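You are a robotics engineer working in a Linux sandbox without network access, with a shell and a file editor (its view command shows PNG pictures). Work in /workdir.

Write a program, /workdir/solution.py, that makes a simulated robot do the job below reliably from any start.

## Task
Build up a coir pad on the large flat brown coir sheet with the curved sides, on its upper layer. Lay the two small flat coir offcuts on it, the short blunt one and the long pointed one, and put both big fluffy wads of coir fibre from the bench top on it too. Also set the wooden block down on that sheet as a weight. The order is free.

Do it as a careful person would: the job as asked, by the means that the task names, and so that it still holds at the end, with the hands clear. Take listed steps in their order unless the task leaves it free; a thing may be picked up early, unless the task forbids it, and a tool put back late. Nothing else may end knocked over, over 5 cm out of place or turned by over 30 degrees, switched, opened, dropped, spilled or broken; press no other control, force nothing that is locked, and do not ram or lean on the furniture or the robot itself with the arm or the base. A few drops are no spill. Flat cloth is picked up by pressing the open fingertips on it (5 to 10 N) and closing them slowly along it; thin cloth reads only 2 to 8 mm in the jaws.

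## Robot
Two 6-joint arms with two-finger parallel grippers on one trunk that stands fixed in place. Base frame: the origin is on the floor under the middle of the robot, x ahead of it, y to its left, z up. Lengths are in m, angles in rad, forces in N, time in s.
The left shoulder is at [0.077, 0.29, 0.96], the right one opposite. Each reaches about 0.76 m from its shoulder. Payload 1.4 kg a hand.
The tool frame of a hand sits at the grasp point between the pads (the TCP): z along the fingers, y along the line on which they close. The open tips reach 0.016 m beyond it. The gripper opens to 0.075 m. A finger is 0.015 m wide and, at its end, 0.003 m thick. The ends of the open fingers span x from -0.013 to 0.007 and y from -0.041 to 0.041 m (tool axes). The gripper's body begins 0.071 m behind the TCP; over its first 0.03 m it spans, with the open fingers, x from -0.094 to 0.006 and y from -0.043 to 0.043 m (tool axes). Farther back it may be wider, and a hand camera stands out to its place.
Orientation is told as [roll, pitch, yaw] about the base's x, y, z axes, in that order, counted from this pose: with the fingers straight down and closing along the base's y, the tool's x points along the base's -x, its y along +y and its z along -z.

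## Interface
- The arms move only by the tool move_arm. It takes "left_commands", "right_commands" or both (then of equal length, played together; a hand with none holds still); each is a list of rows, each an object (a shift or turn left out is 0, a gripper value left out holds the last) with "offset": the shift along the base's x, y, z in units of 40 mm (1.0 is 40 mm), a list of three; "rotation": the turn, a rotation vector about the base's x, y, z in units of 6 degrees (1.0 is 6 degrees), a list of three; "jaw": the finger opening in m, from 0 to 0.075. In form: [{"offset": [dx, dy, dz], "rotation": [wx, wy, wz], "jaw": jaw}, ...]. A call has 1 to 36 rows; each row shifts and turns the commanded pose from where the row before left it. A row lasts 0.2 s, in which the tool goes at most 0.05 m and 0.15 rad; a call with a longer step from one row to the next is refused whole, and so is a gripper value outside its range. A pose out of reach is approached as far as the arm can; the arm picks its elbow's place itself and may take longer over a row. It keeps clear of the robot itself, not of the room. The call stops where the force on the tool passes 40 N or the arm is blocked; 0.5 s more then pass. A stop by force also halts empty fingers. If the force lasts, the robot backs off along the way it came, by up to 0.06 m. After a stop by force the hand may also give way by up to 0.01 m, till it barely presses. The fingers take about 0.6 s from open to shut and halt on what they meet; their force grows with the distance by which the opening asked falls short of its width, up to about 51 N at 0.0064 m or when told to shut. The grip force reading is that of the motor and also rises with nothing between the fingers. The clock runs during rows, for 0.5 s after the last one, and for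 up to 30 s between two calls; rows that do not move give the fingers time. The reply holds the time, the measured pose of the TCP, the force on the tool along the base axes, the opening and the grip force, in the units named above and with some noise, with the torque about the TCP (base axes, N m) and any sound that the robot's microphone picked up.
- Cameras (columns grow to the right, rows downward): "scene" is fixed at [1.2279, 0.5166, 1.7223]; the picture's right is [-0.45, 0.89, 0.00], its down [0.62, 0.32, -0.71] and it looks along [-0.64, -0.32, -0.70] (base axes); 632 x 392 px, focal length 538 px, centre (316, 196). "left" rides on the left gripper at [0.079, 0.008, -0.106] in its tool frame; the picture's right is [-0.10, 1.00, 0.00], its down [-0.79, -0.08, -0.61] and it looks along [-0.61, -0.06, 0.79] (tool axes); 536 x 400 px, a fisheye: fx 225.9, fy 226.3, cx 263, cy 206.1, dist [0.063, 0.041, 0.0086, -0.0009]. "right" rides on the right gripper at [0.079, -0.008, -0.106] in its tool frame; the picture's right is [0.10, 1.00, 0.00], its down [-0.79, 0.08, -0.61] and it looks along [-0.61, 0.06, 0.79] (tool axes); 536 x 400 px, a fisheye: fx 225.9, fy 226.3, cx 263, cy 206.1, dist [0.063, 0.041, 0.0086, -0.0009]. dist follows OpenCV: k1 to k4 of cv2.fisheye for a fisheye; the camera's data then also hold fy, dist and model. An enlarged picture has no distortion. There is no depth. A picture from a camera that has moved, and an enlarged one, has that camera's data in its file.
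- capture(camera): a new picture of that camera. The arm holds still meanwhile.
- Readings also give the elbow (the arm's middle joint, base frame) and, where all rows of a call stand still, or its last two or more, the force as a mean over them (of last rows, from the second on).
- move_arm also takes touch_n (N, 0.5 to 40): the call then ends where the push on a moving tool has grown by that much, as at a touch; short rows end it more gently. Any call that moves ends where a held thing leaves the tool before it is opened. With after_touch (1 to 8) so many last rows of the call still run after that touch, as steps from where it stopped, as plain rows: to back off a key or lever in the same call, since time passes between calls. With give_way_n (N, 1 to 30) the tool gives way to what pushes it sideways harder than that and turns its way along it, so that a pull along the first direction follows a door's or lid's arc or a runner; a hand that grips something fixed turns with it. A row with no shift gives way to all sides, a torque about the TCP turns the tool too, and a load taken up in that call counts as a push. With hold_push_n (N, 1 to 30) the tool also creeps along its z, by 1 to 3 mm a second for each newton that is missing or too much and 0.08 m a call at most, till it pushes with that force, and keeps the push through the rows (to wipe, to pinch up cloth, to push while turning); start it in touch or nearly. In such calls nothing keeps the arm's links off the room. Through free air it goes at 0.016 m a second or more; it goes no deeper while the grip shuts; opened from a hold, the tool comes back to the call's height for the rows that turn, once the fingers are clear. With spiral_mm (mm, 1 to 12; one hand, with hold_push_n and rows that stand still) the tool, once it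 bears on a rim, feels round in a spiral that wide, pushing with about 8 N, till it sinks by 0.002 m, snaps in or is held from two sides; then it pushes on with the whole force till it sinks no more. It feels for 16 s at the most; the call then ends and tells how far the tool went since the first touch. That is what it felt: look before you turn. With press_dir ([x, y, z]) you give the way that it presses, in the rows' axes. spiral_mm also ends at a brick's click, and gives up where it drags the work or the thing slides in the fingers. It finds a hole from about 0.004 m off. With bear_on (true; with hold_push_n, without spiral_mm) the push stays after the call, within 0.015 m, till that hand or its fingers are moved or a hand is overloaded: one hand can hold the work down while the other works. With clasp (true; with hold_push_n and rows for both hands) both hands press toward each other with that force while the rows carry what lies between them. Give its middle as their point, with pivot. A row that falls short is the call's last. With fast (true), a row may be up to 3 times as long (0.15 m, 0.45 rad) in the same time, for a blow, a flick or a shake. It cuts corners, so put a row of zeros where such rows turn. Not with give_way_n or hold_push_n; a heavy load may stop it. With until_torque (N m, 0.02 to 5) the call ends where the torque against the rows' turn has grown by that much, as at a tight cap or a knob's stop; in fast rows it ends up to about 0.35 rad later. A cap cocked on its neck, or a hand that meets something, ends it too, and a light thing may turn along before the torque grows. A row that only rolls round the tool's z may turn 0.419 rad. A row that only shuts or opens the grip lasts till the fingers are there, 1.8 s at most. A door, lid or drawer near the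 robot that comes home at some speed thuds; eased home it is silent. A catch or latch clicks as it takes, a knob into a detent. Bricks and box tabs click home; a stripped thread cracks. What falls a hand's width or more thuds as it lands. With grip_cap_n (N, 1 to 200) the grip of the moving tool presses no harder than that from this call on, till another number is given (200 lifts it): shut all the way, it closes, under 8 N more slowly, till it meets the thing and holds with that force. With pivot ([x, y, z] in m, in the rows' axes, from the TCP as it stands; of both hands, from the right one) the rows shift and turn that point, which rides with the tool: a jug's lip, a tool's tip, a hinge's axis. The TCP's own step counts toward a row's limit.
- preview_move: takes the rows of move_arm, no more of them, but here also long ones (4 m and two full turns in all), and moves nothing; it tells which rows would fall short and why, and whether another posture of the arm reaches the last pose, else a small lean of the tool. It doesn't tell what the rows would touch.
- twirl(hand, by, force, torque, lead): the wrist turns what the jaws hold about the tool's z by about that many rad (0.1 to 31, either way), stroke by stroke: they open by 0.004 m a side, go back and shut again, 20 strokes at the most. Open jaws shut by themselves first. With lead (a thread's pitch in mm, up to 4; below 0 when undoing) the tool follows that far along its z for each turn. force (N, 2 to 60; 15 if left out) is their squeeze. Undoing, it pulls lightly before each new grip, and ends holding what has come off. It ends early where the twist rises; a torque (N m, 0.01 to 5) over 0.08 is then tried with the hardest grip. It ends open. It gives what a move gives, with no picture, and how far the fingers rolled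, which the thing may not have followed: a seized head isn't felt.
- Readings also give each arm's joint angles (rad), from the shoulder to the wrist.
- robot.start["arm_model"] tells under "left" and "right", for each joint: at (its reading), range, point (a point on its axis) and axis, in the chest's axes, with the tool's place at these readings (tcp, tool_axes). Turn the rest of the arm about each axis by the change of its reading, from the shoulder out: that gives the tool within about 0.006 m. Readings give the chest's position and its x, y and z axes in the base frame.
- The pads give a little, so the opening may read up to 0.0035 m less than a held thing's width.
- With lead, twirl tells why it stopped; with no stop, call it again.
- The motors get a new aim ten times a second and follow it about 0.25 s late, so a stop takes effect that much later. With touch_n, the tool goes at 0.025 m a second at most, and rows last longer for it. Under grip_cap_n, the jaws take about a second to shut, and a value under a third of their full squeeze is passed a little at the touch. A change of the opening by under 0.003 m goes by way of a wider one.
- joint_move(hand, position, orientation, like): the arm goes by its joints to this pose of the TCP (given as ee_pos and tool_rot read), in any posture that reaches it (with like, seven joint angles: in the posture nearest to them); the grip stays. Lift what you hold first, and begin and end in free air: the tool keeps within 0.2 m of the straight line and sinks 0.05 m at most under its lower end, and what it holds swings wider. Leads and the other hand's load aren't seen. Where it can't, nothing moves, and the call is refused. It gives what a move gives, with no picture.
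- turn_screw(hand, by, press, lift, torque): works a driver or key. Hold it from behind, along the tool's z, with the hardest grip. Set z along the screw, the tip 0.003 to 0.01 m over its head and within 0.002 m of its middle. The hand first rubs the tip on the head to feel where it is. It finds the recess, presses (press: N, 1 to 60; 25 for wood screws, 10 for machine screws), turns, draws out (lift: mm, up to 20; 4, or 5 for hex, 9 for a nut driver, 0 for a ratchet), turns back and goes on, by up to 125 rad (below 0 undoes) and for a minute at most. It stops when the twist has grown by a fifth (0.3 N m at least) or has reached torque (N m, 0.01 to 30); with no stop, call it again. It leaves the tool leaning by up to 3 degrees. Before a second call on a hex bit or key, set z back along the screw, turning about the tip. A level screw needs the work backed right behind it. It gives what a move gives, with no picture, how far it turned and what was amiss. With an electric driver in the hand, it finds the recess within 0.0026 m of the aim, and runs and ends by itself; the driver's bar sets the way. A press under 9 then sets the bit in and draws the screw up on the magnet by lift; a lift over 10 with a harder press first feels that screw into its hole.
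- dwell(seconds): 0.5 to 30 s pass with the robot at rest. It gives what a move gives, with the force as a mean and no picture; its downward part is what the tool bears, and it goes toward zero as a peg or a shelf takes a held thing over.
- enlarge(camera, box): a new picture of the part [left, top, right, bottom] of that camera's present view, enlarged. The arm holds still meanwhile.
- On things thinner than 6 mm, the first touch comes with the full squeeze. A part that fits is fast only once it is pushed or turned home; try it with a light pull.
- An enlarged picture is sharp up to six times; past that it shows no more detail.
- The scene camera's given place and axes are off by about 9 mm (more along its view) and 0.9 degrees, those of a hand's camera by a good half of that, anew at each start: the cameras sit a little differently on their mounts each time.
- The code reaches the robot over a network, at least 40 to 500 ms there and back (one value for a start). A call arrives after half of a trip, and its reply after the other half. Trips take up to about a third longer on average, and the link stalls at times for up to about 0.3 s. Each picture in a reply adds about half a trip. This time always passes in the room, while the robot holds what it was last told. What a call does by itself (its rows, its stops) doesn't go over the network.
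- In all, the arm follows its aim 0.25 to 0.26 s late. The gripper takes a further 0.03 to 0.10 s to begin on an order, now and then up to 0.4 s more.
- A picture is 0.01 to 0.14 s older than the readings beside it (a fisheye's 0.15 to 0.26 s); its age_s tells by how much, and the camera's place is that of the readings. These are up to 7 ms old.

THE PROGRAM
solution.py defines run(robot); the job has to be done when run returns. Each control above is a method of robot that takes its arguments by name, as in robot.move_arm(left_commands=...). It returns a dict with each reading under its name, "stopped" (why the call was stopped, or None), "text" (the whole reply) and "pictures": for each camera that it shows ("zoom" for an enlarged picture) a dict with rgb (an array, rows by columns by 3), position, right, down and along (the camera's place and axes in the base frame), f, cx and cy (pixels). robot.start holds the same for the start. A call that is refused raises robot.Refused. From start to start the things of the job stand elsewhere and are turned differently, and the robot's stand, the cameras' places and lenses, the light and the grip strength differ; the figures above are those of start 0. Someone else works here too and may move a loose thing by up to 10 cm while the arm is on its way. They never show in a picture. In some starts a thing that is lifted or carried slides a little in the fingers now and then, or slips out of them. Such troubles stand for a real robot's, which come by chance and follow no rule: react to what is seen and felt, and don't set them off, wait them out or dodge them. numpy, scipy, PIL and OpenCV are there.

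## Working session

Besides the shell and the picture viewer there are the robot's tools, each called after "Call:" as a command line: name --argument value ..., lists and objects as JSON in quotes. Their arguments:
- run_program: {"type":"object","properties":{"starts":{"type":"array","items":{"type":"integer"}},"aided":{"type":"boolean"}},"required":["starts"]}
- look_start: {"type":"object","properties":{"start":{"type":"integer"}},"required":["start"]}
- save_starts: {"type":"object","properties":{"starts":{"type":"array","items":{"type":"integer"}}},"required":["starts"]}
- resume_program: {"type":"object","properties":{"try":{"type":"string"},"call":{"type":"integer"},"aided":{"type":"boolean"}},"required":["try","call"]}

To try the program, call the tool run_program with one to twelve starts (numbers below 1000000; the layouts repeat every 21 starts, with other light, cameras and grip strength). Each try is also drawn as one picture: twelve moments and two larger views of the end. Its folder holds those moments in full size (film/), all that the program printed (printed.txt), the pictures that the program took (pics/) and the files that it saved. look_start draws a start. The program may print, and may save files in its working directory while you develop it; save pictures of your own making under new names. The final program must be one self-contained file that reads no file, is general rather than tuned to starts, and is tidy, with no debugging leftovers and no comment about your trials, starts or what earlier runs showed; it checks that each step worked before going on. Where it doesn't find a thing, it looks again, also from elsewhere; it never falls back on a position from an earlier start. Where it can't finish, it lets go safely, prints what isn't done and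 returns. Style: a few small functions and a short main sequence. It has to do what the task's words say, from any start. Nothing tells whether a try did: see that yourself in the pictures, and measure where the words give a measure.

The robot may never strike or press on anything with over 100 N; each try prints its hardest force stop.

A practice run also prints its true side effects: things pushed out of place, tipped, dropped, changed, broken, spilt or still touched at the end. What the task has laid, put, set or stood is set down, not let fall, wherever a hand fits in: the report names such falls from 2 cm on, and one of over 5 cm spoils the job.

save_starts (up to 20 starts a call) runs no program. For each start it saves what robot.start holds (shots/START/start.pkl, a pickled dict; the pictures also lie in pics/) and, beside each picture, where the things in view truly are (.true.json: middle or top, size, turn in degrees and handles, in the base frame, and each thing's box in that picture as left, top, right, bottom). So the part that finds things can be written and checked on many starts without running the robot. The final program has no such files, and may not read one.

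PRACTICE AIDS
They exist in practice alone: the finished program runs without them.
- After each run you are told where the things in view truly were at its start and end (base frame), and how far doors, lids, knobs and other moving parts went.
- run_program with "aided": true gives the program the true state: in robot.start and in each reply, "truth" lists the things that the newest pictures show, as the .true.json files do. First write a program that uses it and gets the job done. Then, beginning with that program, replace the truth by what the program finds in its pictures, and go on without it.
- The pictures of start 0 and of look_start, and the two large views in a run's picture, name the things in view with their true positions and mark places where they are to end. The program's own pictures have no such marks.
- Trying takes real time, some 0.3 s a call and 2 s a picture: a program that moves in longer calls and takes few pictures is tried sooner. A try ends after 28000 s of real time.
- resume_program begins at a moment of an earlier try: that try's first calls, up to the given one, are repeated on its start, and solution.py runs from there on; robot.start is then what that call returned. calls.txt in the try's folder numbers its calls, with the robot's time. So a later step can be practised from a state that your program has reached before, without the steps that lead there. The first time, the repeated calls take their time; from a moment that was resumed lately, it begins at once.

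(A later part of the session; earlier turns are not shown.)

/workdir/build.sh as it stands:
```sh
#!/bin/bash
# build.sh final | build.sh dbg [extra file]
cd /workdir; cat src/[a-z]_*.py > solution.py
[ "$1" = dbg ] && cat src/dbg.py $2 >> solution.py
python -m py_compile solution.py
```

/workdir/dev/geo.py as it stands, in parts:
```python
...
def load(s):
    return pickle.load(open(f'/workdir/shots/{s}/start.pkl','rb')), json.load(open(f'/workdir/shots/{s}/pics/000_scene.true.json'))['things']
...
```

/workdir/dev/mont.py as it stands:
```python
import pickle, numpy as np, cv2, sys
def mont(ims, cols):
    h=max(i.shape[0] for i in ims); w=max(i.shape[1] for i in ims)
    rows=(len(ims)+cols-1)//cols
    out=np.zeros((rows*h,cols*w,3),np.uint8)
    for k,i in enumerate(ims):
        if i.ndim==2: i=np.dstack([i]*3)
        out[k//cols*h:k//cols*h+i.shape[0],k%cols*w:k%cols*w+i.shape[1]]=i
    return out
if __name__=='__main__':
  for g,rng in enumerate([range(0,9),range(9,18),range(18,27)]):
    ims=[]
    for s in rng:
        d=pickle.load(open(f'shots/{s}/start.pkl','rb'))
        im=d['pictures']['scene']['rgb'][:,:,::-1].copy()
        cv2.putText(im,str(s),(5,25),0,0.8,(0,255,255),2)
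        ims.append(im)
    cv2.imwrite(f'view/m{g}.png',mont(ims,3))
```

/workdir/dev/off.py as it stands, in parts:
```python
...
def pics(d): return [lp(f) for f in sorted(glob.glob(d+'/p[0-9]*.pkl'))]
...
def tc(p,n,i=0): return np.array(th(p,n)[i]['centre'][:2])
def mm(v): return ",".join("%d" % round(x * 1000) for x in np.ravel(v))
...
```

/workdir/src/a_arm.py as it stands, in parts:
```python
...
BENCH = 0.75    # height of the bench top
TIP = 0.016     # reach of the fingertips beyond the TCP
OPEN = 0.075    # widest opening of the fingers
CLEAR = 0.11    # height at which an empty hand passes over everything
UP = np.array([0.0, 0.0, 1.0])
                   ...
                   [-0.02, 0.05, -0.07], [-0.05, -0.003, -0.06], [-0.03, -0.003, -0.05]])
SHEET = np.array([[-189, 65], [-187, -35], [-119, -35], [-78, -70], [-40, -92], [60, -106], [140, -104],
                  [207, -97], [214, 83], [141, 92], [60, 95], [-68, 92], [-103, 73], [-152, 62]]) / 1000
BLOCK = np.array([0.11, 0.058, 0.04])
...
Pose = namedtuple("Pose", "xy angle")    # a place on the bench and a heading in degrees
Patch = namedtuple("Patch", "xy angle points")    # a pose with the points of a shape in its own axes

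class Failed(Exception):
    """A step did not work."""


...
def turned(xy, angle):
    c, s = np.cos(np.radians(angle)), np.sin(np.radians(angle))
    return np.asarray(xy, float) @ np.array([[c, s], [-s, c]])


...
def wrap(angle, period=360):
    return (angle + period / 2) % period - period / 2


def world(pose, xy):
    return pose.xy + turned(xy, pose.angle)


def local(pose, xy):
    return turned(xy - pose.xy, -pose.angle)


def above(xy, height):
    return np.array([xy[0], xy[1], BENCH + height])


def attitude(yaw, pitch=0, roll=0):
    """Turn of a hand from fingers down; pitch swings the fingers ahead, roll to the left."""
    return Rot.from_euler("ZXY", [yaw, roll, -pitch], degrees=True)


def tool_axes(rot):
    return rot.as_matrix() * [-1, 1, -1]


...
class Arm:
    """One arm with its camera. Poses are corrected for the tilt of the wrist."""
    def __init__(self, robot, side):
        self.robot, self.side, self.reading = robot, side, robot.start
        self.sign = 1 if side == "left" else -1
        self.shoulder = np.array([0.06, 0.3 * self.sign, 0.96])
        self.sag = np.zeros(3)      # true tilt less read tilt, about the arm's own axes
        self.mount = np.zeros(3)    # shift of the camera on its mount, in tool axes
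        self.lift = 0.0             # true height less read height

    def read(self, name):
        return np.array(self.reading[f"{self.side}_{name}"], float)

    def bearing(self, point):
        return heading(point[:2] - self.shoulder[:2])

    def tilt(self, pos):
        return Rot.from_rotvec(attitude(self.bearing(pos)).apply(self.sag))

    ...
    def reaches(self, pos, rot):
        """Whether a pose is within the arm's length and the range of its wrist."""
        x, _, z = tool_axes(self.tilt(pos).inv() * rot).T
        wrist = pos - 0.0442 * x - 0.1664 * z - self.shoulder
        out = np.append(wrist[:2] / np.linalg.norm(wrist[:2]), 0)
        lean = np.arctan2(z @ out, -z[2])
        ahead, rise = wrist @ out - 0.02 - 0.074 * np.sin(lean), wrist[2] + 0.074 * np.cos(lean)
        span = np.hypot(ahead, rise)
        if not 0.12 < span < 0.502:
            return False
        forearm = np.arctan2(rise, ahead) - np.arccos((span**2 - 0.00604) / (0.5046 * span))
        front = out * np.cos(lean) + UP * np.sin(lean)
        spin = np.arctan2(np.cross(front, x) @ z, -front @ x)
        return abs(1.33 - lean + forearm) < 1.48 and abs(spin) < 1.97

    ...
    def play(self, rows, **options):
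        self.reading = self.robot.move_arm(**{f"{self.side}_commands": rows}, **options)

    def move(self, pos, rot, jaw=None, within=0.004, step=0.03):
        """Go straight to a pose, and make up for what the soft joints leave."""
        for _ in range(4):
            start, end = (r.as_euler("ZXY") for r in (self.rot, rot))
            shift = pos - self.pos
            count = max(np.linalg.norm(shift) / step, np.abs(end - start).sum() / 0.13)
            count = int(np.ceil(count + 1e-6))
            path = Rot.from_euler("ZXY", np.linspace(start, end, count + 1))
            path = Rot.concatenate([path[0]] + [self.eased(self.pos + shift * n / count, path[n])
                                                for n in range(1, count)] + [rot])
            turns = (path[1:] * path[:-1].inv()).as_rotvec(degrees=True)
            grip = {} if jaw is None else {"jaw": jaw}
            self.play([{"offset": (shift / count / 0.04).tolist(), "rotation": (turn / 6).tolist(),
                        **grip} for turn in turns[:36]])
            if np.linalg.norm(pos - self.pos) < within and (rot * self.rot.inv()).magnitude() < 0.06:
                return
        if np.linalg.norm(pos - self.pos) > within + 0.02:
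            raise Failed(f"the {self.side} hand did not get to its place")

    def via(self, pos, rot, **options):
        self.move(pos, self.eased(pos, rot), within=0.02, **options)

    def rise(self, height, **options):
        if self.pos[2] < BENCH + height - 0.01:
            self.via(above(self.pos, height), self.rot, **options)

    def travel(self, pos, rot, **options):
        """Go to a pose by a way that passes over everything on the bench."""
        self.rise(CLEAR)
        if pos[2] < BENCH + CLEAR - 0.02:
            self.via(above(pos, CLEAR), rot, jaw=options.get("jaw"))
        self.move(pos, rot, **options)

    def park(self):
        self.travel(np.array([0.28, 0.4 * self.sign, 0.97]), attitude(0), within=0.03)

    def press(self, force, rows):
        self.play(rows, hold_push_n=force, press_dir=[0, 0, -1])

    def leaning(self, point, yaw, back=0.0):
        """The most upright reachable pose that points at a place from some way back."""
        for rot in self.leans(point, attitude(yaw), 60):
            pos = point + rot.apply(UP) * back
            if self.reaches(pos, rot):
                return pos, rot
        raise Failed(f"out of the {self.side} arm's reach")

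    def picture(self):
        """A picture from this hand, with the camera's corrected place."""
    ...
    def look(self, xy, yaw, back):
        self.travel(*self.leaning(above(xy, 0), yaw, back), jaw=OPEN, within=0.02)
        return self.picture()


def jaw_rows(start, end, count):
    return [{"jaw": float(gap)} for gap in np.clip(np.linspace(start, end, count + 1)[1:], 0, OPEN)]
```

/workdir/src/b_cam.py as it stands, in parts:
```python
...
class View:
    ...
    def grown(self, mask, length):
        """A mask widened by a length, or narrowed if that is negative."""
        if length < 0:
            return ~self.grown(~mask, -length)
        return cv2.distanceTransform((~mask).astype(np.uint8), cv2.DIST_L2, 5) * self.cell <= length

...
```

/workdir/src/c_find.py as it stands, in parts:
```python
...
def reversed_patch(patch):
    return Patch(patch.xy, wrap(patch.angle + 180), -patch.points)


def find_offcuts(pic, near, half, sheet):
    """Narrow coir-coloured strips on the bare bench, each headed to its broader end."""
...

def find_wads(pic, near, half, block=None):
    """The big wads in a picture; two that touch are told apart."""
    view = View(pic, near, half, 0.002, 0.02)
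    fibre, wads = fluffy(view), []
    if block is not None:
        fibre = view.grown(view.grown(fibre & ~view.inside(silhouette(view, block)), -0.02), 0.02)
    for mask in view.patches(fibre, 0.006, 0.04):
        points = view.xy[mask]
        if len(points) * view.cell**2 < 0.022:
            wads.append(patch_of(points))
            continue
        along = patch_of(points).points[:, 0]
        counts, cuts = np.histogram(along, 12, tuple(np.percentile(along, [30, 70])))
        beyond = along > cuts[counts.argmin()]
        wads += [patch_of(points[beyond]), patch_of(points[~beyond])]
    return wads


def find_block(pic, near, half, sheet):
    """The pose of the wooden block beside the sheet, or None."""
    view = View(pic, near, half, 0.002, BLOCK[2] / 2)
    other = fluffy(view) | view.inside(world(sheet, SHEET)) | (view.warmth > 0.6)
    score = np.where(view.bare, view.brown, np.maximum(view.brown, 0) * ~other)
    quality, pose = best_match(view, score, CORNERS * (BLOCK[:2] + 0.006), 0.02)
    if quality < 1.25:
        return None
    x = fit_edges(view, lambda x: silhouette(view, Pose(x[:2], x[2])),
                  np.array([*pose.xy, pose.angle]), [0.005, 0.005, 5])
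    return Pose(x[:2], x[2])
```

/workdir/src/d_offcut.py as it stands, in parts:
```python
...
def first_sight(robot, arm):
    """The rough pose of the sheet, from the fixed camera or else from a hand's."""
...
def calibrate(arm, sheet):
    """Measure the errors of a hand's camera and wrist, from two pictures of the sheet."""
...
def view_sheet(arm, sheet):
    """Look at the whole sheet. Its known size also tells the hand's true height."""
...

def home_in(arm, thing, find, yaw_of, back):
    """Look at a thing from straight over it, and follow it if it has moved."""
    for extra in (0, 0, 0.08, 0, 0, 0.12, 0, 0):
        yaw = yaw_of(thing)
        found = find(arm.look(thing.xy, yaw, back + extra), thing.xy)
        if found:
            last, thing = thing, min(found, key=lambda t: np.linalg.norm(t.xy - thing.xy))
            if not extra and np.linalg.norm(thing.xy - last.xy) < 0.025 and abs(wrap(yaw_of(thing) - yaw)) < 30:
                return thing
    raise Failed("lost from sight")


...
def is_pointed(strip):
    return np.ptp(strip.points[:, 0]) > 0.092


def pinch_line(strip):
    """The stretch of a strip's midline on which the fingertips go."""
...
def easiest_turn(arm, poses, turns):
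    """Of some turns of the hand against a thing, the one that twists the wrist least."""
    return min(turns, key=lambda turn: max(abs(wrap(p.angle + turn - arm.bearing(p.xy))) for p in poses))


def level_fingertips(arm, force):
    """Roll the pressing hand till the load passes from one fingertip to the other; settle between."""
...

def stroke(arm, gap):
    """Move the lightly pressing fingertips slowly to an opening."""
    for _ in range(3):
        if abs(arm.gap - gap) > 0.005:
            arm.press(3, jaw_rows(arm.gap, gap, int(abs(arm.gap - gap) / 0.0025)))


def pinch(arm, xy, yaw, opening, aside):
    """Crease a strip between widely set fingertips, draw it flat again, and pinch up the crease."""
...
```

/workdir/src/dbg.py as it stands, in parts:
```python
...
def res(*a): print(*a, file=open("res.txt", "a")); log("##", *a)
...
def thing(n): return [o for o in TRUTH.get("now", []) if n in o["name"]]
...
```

```bash
cd /workdir; python - <<'E'
s=open('src/a_arm.py').read()
s=s.replace('''        self.lift = 0.0             # true height less read height
''','''        self.lift = 0.0             # true height less read height
        self.load = None            # least opening of the fingers while they hold a thing
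''')
s=s.replace('''                        **grip} for turn in turns[:36]])
''','''                        **grip} for turn in turns[:36]])
            self.check()
''')
s=s.replace('''    def move(self, pos, rot,''','''    def check(self):
        stopped = self.reading["stopped"]
        if self.load and self.gap < self.load:
            self.load = None
            raise Failed("it is not in the fingers")
        if stopped and "left the tool" not in stopped:
            raise Failed(stopped)

    def move(self, pos, rot,''')
s=s.replace('''    def leaning(self, point''','''    def stroke(self, force, gap):
        """Move the fingertips slowly to an opening while they press down."""
        for _ in range(3):
            if self.gap > gap + 0.005:
                self.press(force, jaw_rows(self.gap, gap, int((self.gap - gap) / 0.0028)))

    def grip(self, force, least):
        self.play([{"jaw": 0}] * 3, grip_cap_n=force)
        self.load = least
        self.check()

    def release(self, opening=OPEN):
        self.load = None
        self.play(jaw_rows(self.gap, max(opening, self.gap), 8), grip_cap_n=200)

    def leaning(self, point''')
open('src/a_arm.py','w').write(s)

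s=open('src/d_offcut.py').read()
a=s.index('def home_in')
s=s[:a]+'''def search(arm, sheet, spots, find):
    """Look at one spot after another, in the sheet's axes, till something is found."""
    for spot in world(sheet, spots):
        found = find(arm.look(spot, -90 * arm.sign, 0.24), spot, 0.3)
        if found:
            return found
    raise Failed("it is not to be seen")


'''+s[a:]
s=s.replace("found = find(arm.look(thing.xy, yaw, back + extra), thing.xy)","found = find(arm.look(thing.xy, yaw, back + extra), thing.xy, 0.18 + extra)")
a=s.index('def stroke(arm')
s=s[:a]+'''def pinch(arm, xy, yaw, opening):
    """Press both fingertips on a strip and close them slowly, so that it rises in a loop."""
    rot = attitude(yaw, roll=3)
    xy = xy - turned([0.007, 0], yaw)               # the fingertips bear on their far corners
    xy = xy - turned([0.003, 0], arm.bearing(xy))    # a pressing hand creeps outward
    arm.move(above(xy, 0.06), rot, jaw=opening, within=0.02)
    arm.move(above(xy, TIP + 0.014), rot, within=0.002)
    arm.press(6, [{}] * 10)
    level_fingertips(arm, 6)
    arm.press(3, [{}] * 5)
    arm.stroke(3, 0.03)
    arm.stroke(3, 0)
    arm.grip(200, 0.0008)


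def lay_offcut(arm, sheet, pointed):
    def find(pic, near, half):
        return [strip for strip in find_offcuts(pic, near, half, sheet) if is_pointed(strip) == pointed]

    def turn(*poses):
        return easiest_turn(arm, poses + (goal,) * pointed, (90, -90))

    goal = on(sheet, POINTED_GOAL if pointed else BLUNT_GOAL)
    strip = min(search(arm, sheet, RIGHT_SPOTS, find), key=lambda s: abs(np.ptp(s.points[:, 1]) - 0.03))
    strip = home_in(arm, strip, find, lambda s: wrap(s.angle + turn(s)), 0.085)
    line = pinch_line(strip)
    pinch(arm, line.xy, wrap(line.angle + turn(strip)), min(OPEN, np.ptp(strip.points[:, 0]) - 0.008))
    height, lead = (0.08, 0.02) if pointed else (0.055, 0.0)
    pos, rot = arm.leaning(above(goal.xy, 0.03), wrap(goal.angle + turn(strip if pointed else goal)))
    arm.rise(height, step=0.015)
    arm.via(above(world(goal, [-lead, 0]), height), rot, step=0.02)
    arm.move(pos, rot, step=0.012)
    arm.release(0.04)
    arm.rise(0.07, step=0.015)


'''
open('src/d_offcut.py','w').write(s)

s=open('src/a_arm.py').read()
s=s.replace('''

class Failed''','''
# Where things are to end, and where to look for them, in the sheet's axes.
POINTED_GOAL = Pose([-0.005, -0.06], -15)
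BLUNT_GOAL = Pose([-0.14, 0.013], 90)
NEAR_WAD_GOAL = Pose([-0.075, 0.02], 90)
FAR_WAD_GOAL = Pose([0.11, 0.005], -80)
BLOCK_GOAL = Pose([0.012, 0.025], -80)
RIGHT_SPOTS = [[-0.07, -0.19], [-0.12, -0.12], [0.05, -0.25], [-0.08, -0.3], [0.1, -0.12]]
LEFT_SPOTS = [[0.08, 0.38], [0.05, 0.2], [-0.05, 0.45], [0.2, 0.3], [0.15, 0.5], [0.0, 0.05]]


class Failed''',1)
s=s.replace('''def above(''','''def on(pose, inner):
    return Pose(world(pose, inner.xy), pose.angle + inner.angle)


def above(''')
open('src/a_arm.py','w').write(s)
s=open('src/c_find.py').read()
s=s.replace('''    """The pose of the wooden block beside the sheet, or None."""''','''    """The pose of the wooden block beside the sheet, in a list that is empty if it isn't there."""''')
s=s.replace('''    if quality < 1.25:
        return None''','''    if quality < 1.25:
        return []''').replace('''[0.005, 0.005, 5])
    return Pose(x[:2], x[2])''','''[0.005, 0.005, 5])
    return [Pose(x[:2], x[2])]''')
s=s.replace("def find_wads(pic, near, half, block=None):","def find_wads(pic, near, half, blocks):").replace("    if block is not None:\n","    for block in blocks:\n")
open('src/c_find.py','w').write(s)
E
cat > src/e_wad.py <<'E'
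# ---------------------------------------------------------------- wads

def clear_of(blocks, pos, rot):
    """Whether the open fingers and the camera of a hand keep off the block."""
    points = pos + HAND[:, :3] @ tool_axes(rot).T
    for block in blocks:
        inside = np.column_stack([local(block, points[:, :2]), points[:, 2] - BENCH - BLOCK[2] / 2])
        if (np.linalg.norm(np.maximum(abs(inside) - BLOCK / 2, 0), axis=1) < HAND[:, 3]).any():
            return False
    return True


def rim_grip(arm, wad, way, side, blocks):
    """A pose with one finger on the wad and the other low beside its rim, or None."""
    along, across = turned(wad.points, -way).T
    xy = world(wad, turned([np.percentile(along[abs(across) < 0.015], 98) - 0.032, 0], way))
    tilts = itertools.product(range(-9, 43, 3), range(13, 32, 3))
    for pitch, roll in sorted(tilts, key=lambda tilt: np.hypot(tilt[0] - 21, 2 * (tilt[1] - 22))):
        rot = attitude(wad.angle + way + 90 * side, pitch, roll * side)
        pos = above(xy, OPEN / 2 * np.sin(np.radians(roll))) + rot.apply(UP) * TIP
        if arm.reaches(pos, rot) and clear_of(blocks, pos, rot):
            return pos, rot
    return None


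def plan_wad(arm, wad, goal, blocks, tried):
    """Poses in which to take a wad and to set it down: a round one by an end, a long one by a side."""
    length, width = wad.points.std(0)
    ways = (90, -90, 0, 180) if length > 1.395 * width else (0, 180, 90, -90)
    goals = itertools.product((0, 0.01, 0.02, 0.03), range(-30, 31, 10))
    goals = sorted(goals, key=lambda change: change[0] * 1000 + abs(change[1]))
    ways = sorted(ways[:2], key=lambda way: abs(wrap(wad.angle + way - goal.angle)))
    return None
E
echo
```

```text
(no output)
```

```bash
cd /workdir/dev; grep -m2 -i "reach" ../runs/021_start2/calls.txt | cut -c1-400; python - <<'E'
from off import *
st=pickle.load(open('/workdir/shots/0/start.pkl','rb'))
m=st['arm_model']['right']
for j in (m['joints'] if 'joints' in m else m): print(j)
class R: start=st
a=Arm(R,'right'); print(a.reaches(np.array([0.298,-0.181,0.787]),attitude(12.8,25,2.6)))
pos=np.array([0.298,-0.181,0.787]); x,_,z=tool_axes(attitude(12.8,27.5,2.6)).T
wrist = pos - 0.0442 * x - 0.1664 * z - a.shoulder
out = np.append(wrist[:2] / np.linalg.norm(wrist[:2]), 0)
lean = np.arctan2(z @ out, -z[2])
ahead, rise = wrist @ out - 0.02 - 0.074 * np.sin(lean), wrist[2] + 0.074 * np.cos(lean)
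span = np.hypot(ahead, rise); forearm = np.arctan2(rise, ahead) - np.arccos((span**2 - 0.00604) / (0.5046 * span))
print(span,ahead,rise,1.33 - lean + forearm)
E
```

```text
at
range
point
axis
slides
tcp
tool_axes
True
0.18404095685444763 0.17378265924330122 0.06058598143322681 -0.07764731345385989
```

```bash
cd /workdir/dev; python - <<'E'
from off import *
st=pickle.load(open('/workdir/shots/0/start.pkl','rb'))
m=st['arm_model']['right']
for k in m: print(k,np.round(np.array(m[k],float),3).tolist() if k!='slides' else m[k])
def fk(q):
    T=np.eye(4)
    for i in range(7):
        R=Rot.from_rotvec(np.array(m['axis'][i])*(q[i]-m['at'][i])).as_matrix(); p=np.array(m['point'][i]); M=np.eye(4); M[:3,:3]=R; M[:3,3]=p-R@p; T=T@M
    return T
def f(x):
    q=np.insert(x,2,0); T=fk(q); p=T[:3,:3]@m['tcp']+T[:3,3]+[0,0,0.96]; A=T[:3,:3]@np.array(m['tool_axes']).T
    return np.r_[p-[0.298,-0.181,0.787],(A-tool_axes(attitude(12.8,23,6))).ravel()*0.1]
r=optimize.least_squares(f,np.delete(m['at'],2)); print(r.x,r.cost)
E
grep -n "" ../runs/021_start2/calls.txt | sed -n 22,24p | cut -c1-600
```

```text
at [0.765, 0.287, 0.0, 1.594, 1.264, 1.576, 0.761]
range [[-2.583, 3.019], [-1.536, 2.059], [0.0, 0.0], [0.035, 3.054], [-1.536, 1.536], [0.035, 3.107], [-2.059, 2.059]]
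point [[0.06, -0.3, -0.041], [0.074, -0.286, 0.0], [0.074, -0.286, 0.0], [0.128, -0.234, 0.253], [0.31, -0.06, 0.236], [0.338, -0.033, 0.162], [0.31, -0.06, 0.126]]
axis [[0.0, 0.0, 1.0], [-0.693, 0.721, 0.0], [0.0, 0.0, 0.0], [-0.693, 0.721, 0.0], [-0.693, 0.721, 0.0], [-0.721, -0.693, 0.003], [0.001, -0.006, -1.0]]
slides [False, False, False, False, False, False, False]
tcp [0.266, -0.062, -0.005]
tool_axes [[-1.0, -0.004, -0.001], [-0.004, 1.0, -0.006], [0.001, -0.006, -1.0]]
[0.416 0.122 2.591 0.015 1.551 0.218] 7.991703090837807e-12
22:22 28.8 s move_arm
23:23 29.8 s move_arm
24:24 30.7 s move_arm
```

```bash
cd /workdir; python - <<'E'
s=open('src/a_arm.py').read()
s=s.replace('''        """Whether a pose is within the arm's length and the range of its wrist."""
        x, _, z = tool_axes(self.tilt(pos).inv() * rot).T
''','''        """Whether a pose is within the arm's length and its wrist's range, and clear of the trunk."""
        x, _, z = tool_axes(self.tilt(pos).inv() * rot).T
        camera = pos + 0.079 * x - 0.106 * z
''').replace("        if not 0.12 < span < 0.502:","        if not 0.12 < span < 0.502 or camera[0] < 0.195 and camera[2] < 1.0:")
s=s.replace('''SHEET = np.array''','''HAND = np.array([[0, 0.04, 0.012, 0.004], [-0.008, 0.04, -0.01, 0.008], [-0.02, 0.04, -0.035, 0.012],
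                 [0, -0.04, 0.012, 0.004], [-0.008, -0.04, -0.01, 0.008], [-0.02, -0.04, -0.035, 0.012],
                 [0.079, 0, -0.106, 0.035]])    # balls round the open fingers and the camera
SHEET = np.array''')
s=s.replace('FAR_WAD_GOAL = Pose([0.11, 0.005], -80)','FAR_WAD_GOAL = Pose([0.11, 0.005], -80)')
open('src/a_arm.py','w').write(s)
s=open('src/c_find.py').read()
s=s.replace("def find_wads(pic, near, half, blocks):","def find_wads(pic, near, half, sheet, blocks):")
s=s.replace('''        points = view.xy[mask]
        if len(points) * view.cell**2 < 0.022:''','''        points, ring = view.xy[mask], view.grown(mask, 0.035) & ~view.grown(mask, 0.01) & view.seen
        if (view.bare | view.inside(world(sheet, SHEET)))[ring].sum() <= 0.45 * ring.sum():
            continue
        if len(points) * view.cell**2 < 0.022:''')
open('src/c_find.py','w').write(s)
E
cat > src/e_wad.py <<'E'
# ---------------------------------------------------------------- wads

def clear_of(blocks, pos, rot):
    """Whether the open fingers and the camera of a hand keep off the block."""
    points = pos + HAND[:, :3] @ tool_axes(rot).T
    for block in blocks:
        inside = np.column_stack([local(block, points[:, :2]), points[:, 2] - BENCH - BLOCK[2] / 2])
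        if (np.linalg.norm(np.maximum(abs(inside) - BLOCK / 2, 0), axis=1) < HAND[:, 3]).any():
            return False
    return True


def rim_grip(arm, wad, way, side, blocks):
    """A pose with one finger on the wad and the other down beside its rim, or None."""
    along, across = turned(wad.points, -way).T
    xy = world(wad, turned([np.percentile(along[abs(across) < 0.015], 98) - 0.032, 0], way))
    tilts = itertools.product(range(-8, 41, 4), (12, 17, 22, 27, 32))
    for pitch, roll in sorted(tilts, key=lambda tilt: np.hypot(tilt[0] - 20, 2 * (tilt[1] - 22))):
        rot = attitude(wad.angle + way + 90 * side, pitch, roll * side)
        pos = above(xy, OPEN / 2 * np.sin(np.radians(roll))) + rot.apply(UP) * TIP
        if arm.reaches(pos, rot) and clear_of(blocks, pos, rot):
            return pos, rot
    return None


def wad_plans(arm, wad, goal, way, blocks):
    """Pairs of poses in which to take a wad and to set it down, the best first."""
    if abs(wrap(wad.angle - goal.angle)) > 90:
        wad = reversed_patch(wad)
    inward = -turned([1, 0], arm.bearing(goal.xy))
    changes = sorted(itertools.product((0, 0.012, 0.024), range(-30, 31, 10)),
                     key=lambda change: 1000 * change[0] + abs(change[1]))
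    for detour, side in itertools.product((0, 30, -30, 180, 60, -60, 90, -90), (-1, 1)):
        take = rim_grip(arm, wad, way + detour, side, blocks)
        for (shift, turn), flip in itertools.product(changes, (0, 180)) if take else ():
            laid = Patch(goal.xy + inward * shift, goal.angle + turn + flip, wad.points)
            put = rim_grip(arm, laid, way + detour, side, blocks)
            if put:
                yield take, put
                break


def take_wad(arm, pos, rot):
    arm.travel(pos + UP * 0.034, rot, jaw=OPEN)
    arm.press(8, [{}] * 20)
    arm.press(WPUSH[0], [{}] * 4)
    arm.stroke(WPUSH[0], 0.01)
    arm.grip(18, 0.0015)
WPUSH=[4]


def shake_off(arm, pos, rot):
    """Let go of a wad, and feel from a little higher up whether it still clings to the fingers."""
    for sideways in (0.02, 0.05, 0.08):
        arm.release()
        away = rot.apply(UP) * [1, 1, 0]
        arm.via(pos + away / np.linalg.norm(away) * sideways + UP * 0.045, rot, step=0.012)
        arm.play([{"jaw": 0}] * 3, grip_cap_n=18)
        if arm.gap < 0.0015:
            return
        arm.move(pos, rot, step=0.012, within=0.01)
    raise Failed("it clings to the fingers")


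def put_wad(arm, job, goal, way):
    def find(pic, near, half):
        return [wad for wad in find_wads(pic, near, half, job.sheet, job.blocks)
                if all(np.linalg.norm(wad.xy - other.xy) > 0.05 for other in job.wads)]

    goal = on(job.sheet, goal)
    wad = min(search(arm, job.sheet, WAD_SPOTS, find), key=lambda w: local(job.sheet, w.xy)[0])
    wad = home_in(arm, wad, find, lambda w: -60, 0.2)
    plans = list(itertools.islice(wad_plans(arm, wad, goal, way, job.blocks), job.tries // 2 + 1))
    if not plans:
        raise Failed("it is out of reach")
    take, (pos, rot) = plans[-1]
    take_wad(arm, *take)
    arm.rise(0.1, step=0.015)
    arm.via(above(pos, 0.1), rot, step=0.02)
    arm.move(pos + UP * 0.006, rot, step=0.012, within=0.006)
    shake_off(arm, pos + UP * 0.006, rot)
    laid = [w for w in find(arm.look(goal.xy, -90, 0.22), goal.xy, 0.25) if np.linalg.norm(w.xy - goal.xy) < 0.045]
    if not laid:
        raise Failed("it does not lie on the sheet")
    job.wads += laid


# ---------------------------------------------------------------- the block

def block_grip(arm, block, along, pitch, most_roll):
    """A pose with the fingers on the long sides of the block, or None."""
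    for roll in sorted(range(-most_roll, most_roll + 1, 4), key=abs):
        rot = attitude(block.angle, pitch, roll)
        pos = above(world(block, [along, 0]), 0.012 + OPEN / 2 * abs(np.sin(np.radians(roll))))
        pos += rot.apply(UP) * TIP * [0, 0, 1]
        if arm.reaches(pos, rot) and arm.reaches(pos + UP * 0.045, rot):
            return pos, rot
    return None


def block_plan(arm, block, goals):
    """Poses in which to take the block and to set it down level, or None."""
    for goal, most_roll, along in itertools.product(goals, (0, 12), (-0.005, -0.018, -0.03)):
        for pitch, flip in itertools.product((24, 16, 32, 8, 0, 40), (0, 180)):
            take = block_grip(arm, Pose(block.xy, block.angle + flip), along, pitch, most_roll)
            put = take and block_grip(arm, goal, along, pitch, most_roll)
            if put:
                return take, put
    return None


def draw_closer(arm, block):
    """Slide the block toward the shoulder, with the shut fingertips on its top."""
    inward = -turned([1, 0], arm.bearing(block.xy))
    end = max(world(block, [[-0.025, 0], [0.025, 0]]), key=lambda xy: xy @ inward)
    pos, rot = arm.leaning(above(end + inward * 0.005, BLOCK[2] - 0.01), arm.bearing(end), TIP)
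    arm.travel(pos + UP * 0.025, rot, jaw=0)
    arm.press(4, [{}] * 10)
    arm.press(4, [{"offset": [*(inward / 10), 0]}] * 20)
    arm.rise(CLEAR)


def set_block(arm, job):
    def find(pic, near, half):
        return find_block(pic, near, half, job.sheet)

    goals = [on(job.sheet, BLOCK_GOAL)]
    block = search(arm, job.sheet, BLOCK_SPOTS, find)[0]
    for _ in range(3):
        block = home_in(arm, block, find, lambda b: arm.bearing(b.xy) - 60, 0.17)
        plan = block_plan(arm, block, goals)
        if plan:
            break
        draw_closer(arm, block)
    else:
        raise Failed("it is out of reach")
    (pos, rot), put = plan
    arm.travel(pos + UP * 0.045, rot, jaw=OPEN, within=0.003)
    arm.picture()
    arm.move(pos, rot, step=0.01, within=0.005)
    arm.grip(200, BLOCK[1] - 0.008)
    arm.picture()
    height = pos[2] - BENCH + 0.035
    arm.rise(height, step=0.012)
    pos, rot = put
    arm.move(above(pos[:2] + turned([-0.1, 0], goals[0].angle), height), rot, step=0.02, within=0.02)
    arm.move(above(pos, height), rot, step=0.02)
    arm.move(pos + UP * 0.012, rot, step=0.01)
    arm.press(2, [{}] * 10)
    arm.picture()
    arm.release()
    arm.rise(CLEAR, step=0.015)
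    arm.look(goals[0].xy, -90, 0.22)


E
cat > src/f_main.py <<'E'
# ---------------------------------------------------------------- the job

class Job:
    """What is known of the bench, and what could not be done."""

    def __init__(self):
        self.sheet, self.blocks, self.wads = None, [], []
        self.tries, self.undone = 0, []

    def attempt(self, name, arm, step, *details):
        for self.tries in range(TRIES):
            try:
                return step(arm, self, *details)
            except Failed as trouble:
                reason = trouble
                let_go(arm)
        self.undone.append(f"{name}: {reason}")
TRIES = 6


def let_go(arm):
    """Set down whatever the hand holds where it is, and get clear."""
    if arm.load:
        arm.press(2, [{}] * 30)
    arm.release()
    arm.rise(CLEAR)


def run(robot):
    left, right, job = Arm(robot, "left"), Arm(robot, "right"), Job()
    left.park()
    rough = first_sight(robot, right)
    calibrate(right, rough)
    job.sheet, _ = view_sheet(right, rough)
    job.attempt("pointed offcut", right, lay_offcut, True)
    job.attempt("blunt offcut", right, lay_offcut, False)
    right.park()
    calibrate(left, rough)
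    job.sheet, _ = view_sheet(left, rough)
    job.blocks = search(left, job.sheet, BLOCK_SPOTS, lambda *view: find_block(*view, job.sheet))
    job.attempt("first wad", left, put_wad, NEAR_WAD_GOAL, 0)
    job.attempt("second wad", left, put_wad, FAR_WAD_GOAL, -90)
    job.attempt("block", left, set_block)
    left.park()
    for line in job.undone:
        print("Not done:", line)
E
python - <<'E'
s=open('/workdir/src/a_arm.py').read()
s=s.replace('''RIGHT_SPOTS =''','OFFCUT_SPOTS =').replace('''LEFT_SPOTS = [[0.08, 0.38], [0.05, 0.2], [-0.05, 0.45], [0.2, 0.3], [0.15, 0.5], [0.0, 0.05]]''','''WAD_SPOTS = [[0.05, 0.2], [0.0, 0.04], [-0.04, 0.28], [0.15, 0.1], [0.15, 0.3]]
BLOCK_SPOTS = [[0.08, 0.38], [-0.05, 0.45], [0.2, 0.3], [0.15, 0.52], [0.05, 0.2]]''')
open('/workdir/src/a_arm.py','w').write(s)
s=open('/workdir/src/d_offcut.py').read()
s=s.replace('RIGHT_SPOTS','OFFCUT_SPOTS').replace('def lay_offcut(arm, sheet, pointed):','def lay_offcut(arm, job, pointed):').replace('    goal = on(sheet, POINTED','    sheet = job.sheet\n    goal = on(sheet, POINTED')
open('/workdir/src/d_offcut.py','w').write(s)
E
cat >> src/dbg.py <<'E'
def state():
    if not thing("ply"): return ""
    P = np.array([o for o in thing("ply") if "coir" in o["name"]][0]["centre"]); s = "ply " + mm(P[:2])
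    for n in ("pointed", "narrow", "wad", "block"):
        for o in thing(n): s += " | %s %s" % (n[:3], mm(np.array(o["centre"]) - P)) + (" y%d t%s" % (o["yaw"], o.get("tilt")) if n == "block" else "") + (" %.2f" % o["lies_open"] if n[0] in "pn" else "")
    return s
_Finit = Failed.__init__
def _Finit2(self, *a): _Finit(self, *a); res("   FAILED p%d" % _N[0], "<".join(sys._getframe(i).f_code.co_name for i in (1, 2, 3, 4)), str(a[0])[:100])
Failed.__init__ = _Finit2
_attempt = Job.attempt; SKIP = []
def _attempt2(self, name, arm, *a):
    if any(k in name for k in SKIP): return
    r = _attempt(self, name, arm, *a); res(name, "tries", self.tries + 1, "t", arm.reading["time_s"], "p%d" % _N[0], state()); return r
Job.attempt = _attempt2
_grip = Arm.grip
def _grip2(self, *a): _grip(self, *a); res("   grip", self.gap, mm(self.pos), np.round(self.rot.as_euler("ZXY", degrees=True)))
Arm.grip = _grip2
_release = Arm.release
def _release2(self, *a):
    if self.load: res("   release", self.gap, mm(self.pos), np.round(self.rot.as_euler("ZXY", degrees=True)))
    _release(self, *a)
Arm.release = _release2
E
echo 'SKIP+=["offcut"]' > dev/skip.py; ./build.sh dbg dev/skip.py
cd dev; cat > t.py <<'E'
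from off import *
import json,time
st=pickle.load(open('/workdir/shots/0/start.pkl','rb'))
class R: start=st
a=Arm(R,'left'); P=pics('../runs/c18_start1'); sh=Pose(tc(P[9],'ply'),0)
W=[min(find_wads(P[9+k],tc(P[9],'wad',k),0.2,sh,[]),key=lambda w:np.linalg.norm(w.xy-tc(P[9],'wad',k))) for k in(0,1)]
e=lambda pr:mm(pr[0][:2]-S.xy)+str(np.round(pr[1].as_euler('ZXY',degrees=True)))
seen=set()
for n in range(21):
    T=json.load(open(glob.glob('/workdir/shots/%d/pics/*scene*.true.json'%n)[0])); T=T['things'] if isinstance(T,dict) else T
    S=Pose(np.array([o for o in T if 'ply' in o['name'] and 'coir' in o['name']][0]['centre'][:2]),0); b=[o for o in T if 'block' in o['name']][0]; B=Pose(np.array(b['centre'][:2]),b['yaw'])
    t=time.time(); s='%d %s'%(n,mm(S.xy))
    for w,g,way in zip(W,(NEAR_WAD_GOAL,FAR_WAD_GOAL),(0,-90)):
        p=next(wad_plans(a,Patch(w.xy-sh.xy+S.xy,w.angle,w.points),on(S,g),way,[B]),None)
        s+=' | '+(e(p[0])+' '+e(p[1]) if p else 'NONE')
    p=block_plan(a,B,[on(S,BLOCK_GOAL)]); print(s,'|',e(p[0])+' '+e(p[1]) if p else 'NONE','%.1f'%(time.time()-t))
E
python t.py | sed 's/\. / /g; s/\.]/]/g; s/  */ /g'
```

```text
0 515,-29 | -33,250[ -8 -22 -20] -80,70[ -0 -22 -20] | 104,191[-24 22 -24] 78,6[-80 22 -24] | 121,437[ 13 0 -32] 11,30[-80 0 -32] 0.0
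1 465,-79 | -33,250[ -8 -22 -20] -80,70[ -0 -22 -20] | 105,190[-24 22 -20] 78,6[-80 22 -24] | 63,420[-64 0 -24] 11,30[-80 0 -24] 0.0
2 415,-29 | -33,250[ -8 -22 -20] -80,70[ -0 -22 -20] | 105,190[-24 22 -20] 78,5[-80 22 -20] | 39,373[103 0 -24] 11,30[-80 0 -24] 0.0
3 465,-79 | -33,250[ -8 -22 -20] -80,70[ -0 -22 -20] | 105,190[-24 22 -20] 78,6[-80 22 -24] | 166,364[-74 12 -24] 11,30[-80 0 -24] 0.0
4 415,-29 | -34,249[ -8 -17 -20] -80,70[ -0 -22 -20] | 105,190[-24 22 -20] 78,5[-80 22 -20] | -10,363[-95 0 -24] 11,30[-80 0 -24] 0.0
5 415,-79 | -33,250[ -8 -22 -20] -80,70[ -0 -22 -20] | 105,190[-24 22 -20] 78,5[-80 22 -20] | -74,470[ -0 0 -24] 11,30[-80 0 -24] 0.0
6 465,-29 | -33,250[ -8 -22 -20] -80,70[ -0 -22 -20] | 105,190[-24 22 -20] 78,5[-80 22 -20] | 164,354[-40 0 -32] 11,30[-80 0 -32] 0.0
7 515,-29 | -33,250[ -8 -22 -20] -80,70[ -0 -22 -20] | 104,191[-24 22 -24] 78,6[-80 22 -24] | 134,308[ 47 0 -40] 7,55[-80 0 -40] 0.0
8 465,-79 | -33,250[ -8 -22 -20] -80,70[ -0 -22 -20] | 105,190[-24 22 -20] 78,6[-80 22 -24] | -14,428[-21 0 -24] 11,30[-80 0 -24] 0.0
9 465,-129 | -33,250[ -8 -22 -20] -80,70[ -0 -22 -20] | 104,191[-24 22 -24] 78,8[-80 22 -32] | NONE 0.0
10 415,-129 | -33,250[ -8 -22 -20] -80,70[ -0 -22 -20] | 105,190[-24 22 -20] 78,6[-80 22 -24] | 186,336[-108 12 -24] 11,30[-80 0 -24] 0.0
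11 415,-79 | -33,250[ -8 -22 -20] -80,70[ -0 -22 -20] | 105,190[-24 22 -20] 78,5[-80 22 -20] | 143,412[ -6 0 -24] 11,30[-80 0 -24] 0.0
12 415,-79 | -33,250[ -8 -22 -20] -80,70[ -0 -22 -20] | 105,190[-24 22 -20] 78,5[-80 22 -20] | 60,431[ 66 0 -24] 11,30[-80 0 -24] 0.0
13 465,-129 | -33,250[ -8 -22 -20] -80,70[ -0 -22 -20] | 104,191[-24 22 -24] 78,8[-80 22 -32] | 16,423[ 10 0 -32] 11,30[-80 0 -32] 0.0
14 415,-29 | -33,250[ -8 -22 -20] -80,70[ -0 -22 -20] | 105,190[-24 22 -20] 78,5[-80 22 -20] | 20,396[ 14 0 -24] 11,30[-80 0 -24] 0.0
15 415,-79 | -33,250[ -8 -22 -20] -80,70[ -0 -22 -20] | 105,190[-24 22 -20] 78,5[-80 22 -20] | 176,347[ 85 -8 -24] 11,30[-80 0 -24] 0.0
16 415,-79 | -33,250[ -8 -22 -20] -80,70[ -0 -22 -20] | 105,190[-24 22 -20] 78,5[-80 22 -20] | 49,429[-60 -0 -24] 11,30[-80 0 -24] 0.0
17 415,-79 | -33,250[ -8 -22 -20] -80,70[ -0 -22 -20] | 105,190[-24 22 -20] 78,5[-80 22 -20] | 115,381[ 44 0 -24] 11,30[-80 0 -24] 0.0
18 465,-29 | -33,250[ -8 -22 -20] -80,70[ -0 -22 -20] | 105,190[-24 22 -20] 78,5[-80 22 -20] | -19,428[-57 0 -24] 11,30[-80 0 -24] 0.0
19 515,-79 | -33,250[ -8 -22 -20] -80,70[ -0 -22 -20] | 103,191[-24 22 -28] 77,8[-80 27 -32] | 43,447[ 89 0 -40] 11,30[-80 0 -40] 0.0
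20 415,-79 | -33,250[ -8 -22 -20] -80,70[ -0 -22 -20] | 105,190[-24 22 -20] 78,5[-80 22 -20] | -38,396[ -8 0 -24] 11,30[-80 0 -24] 0.0
```

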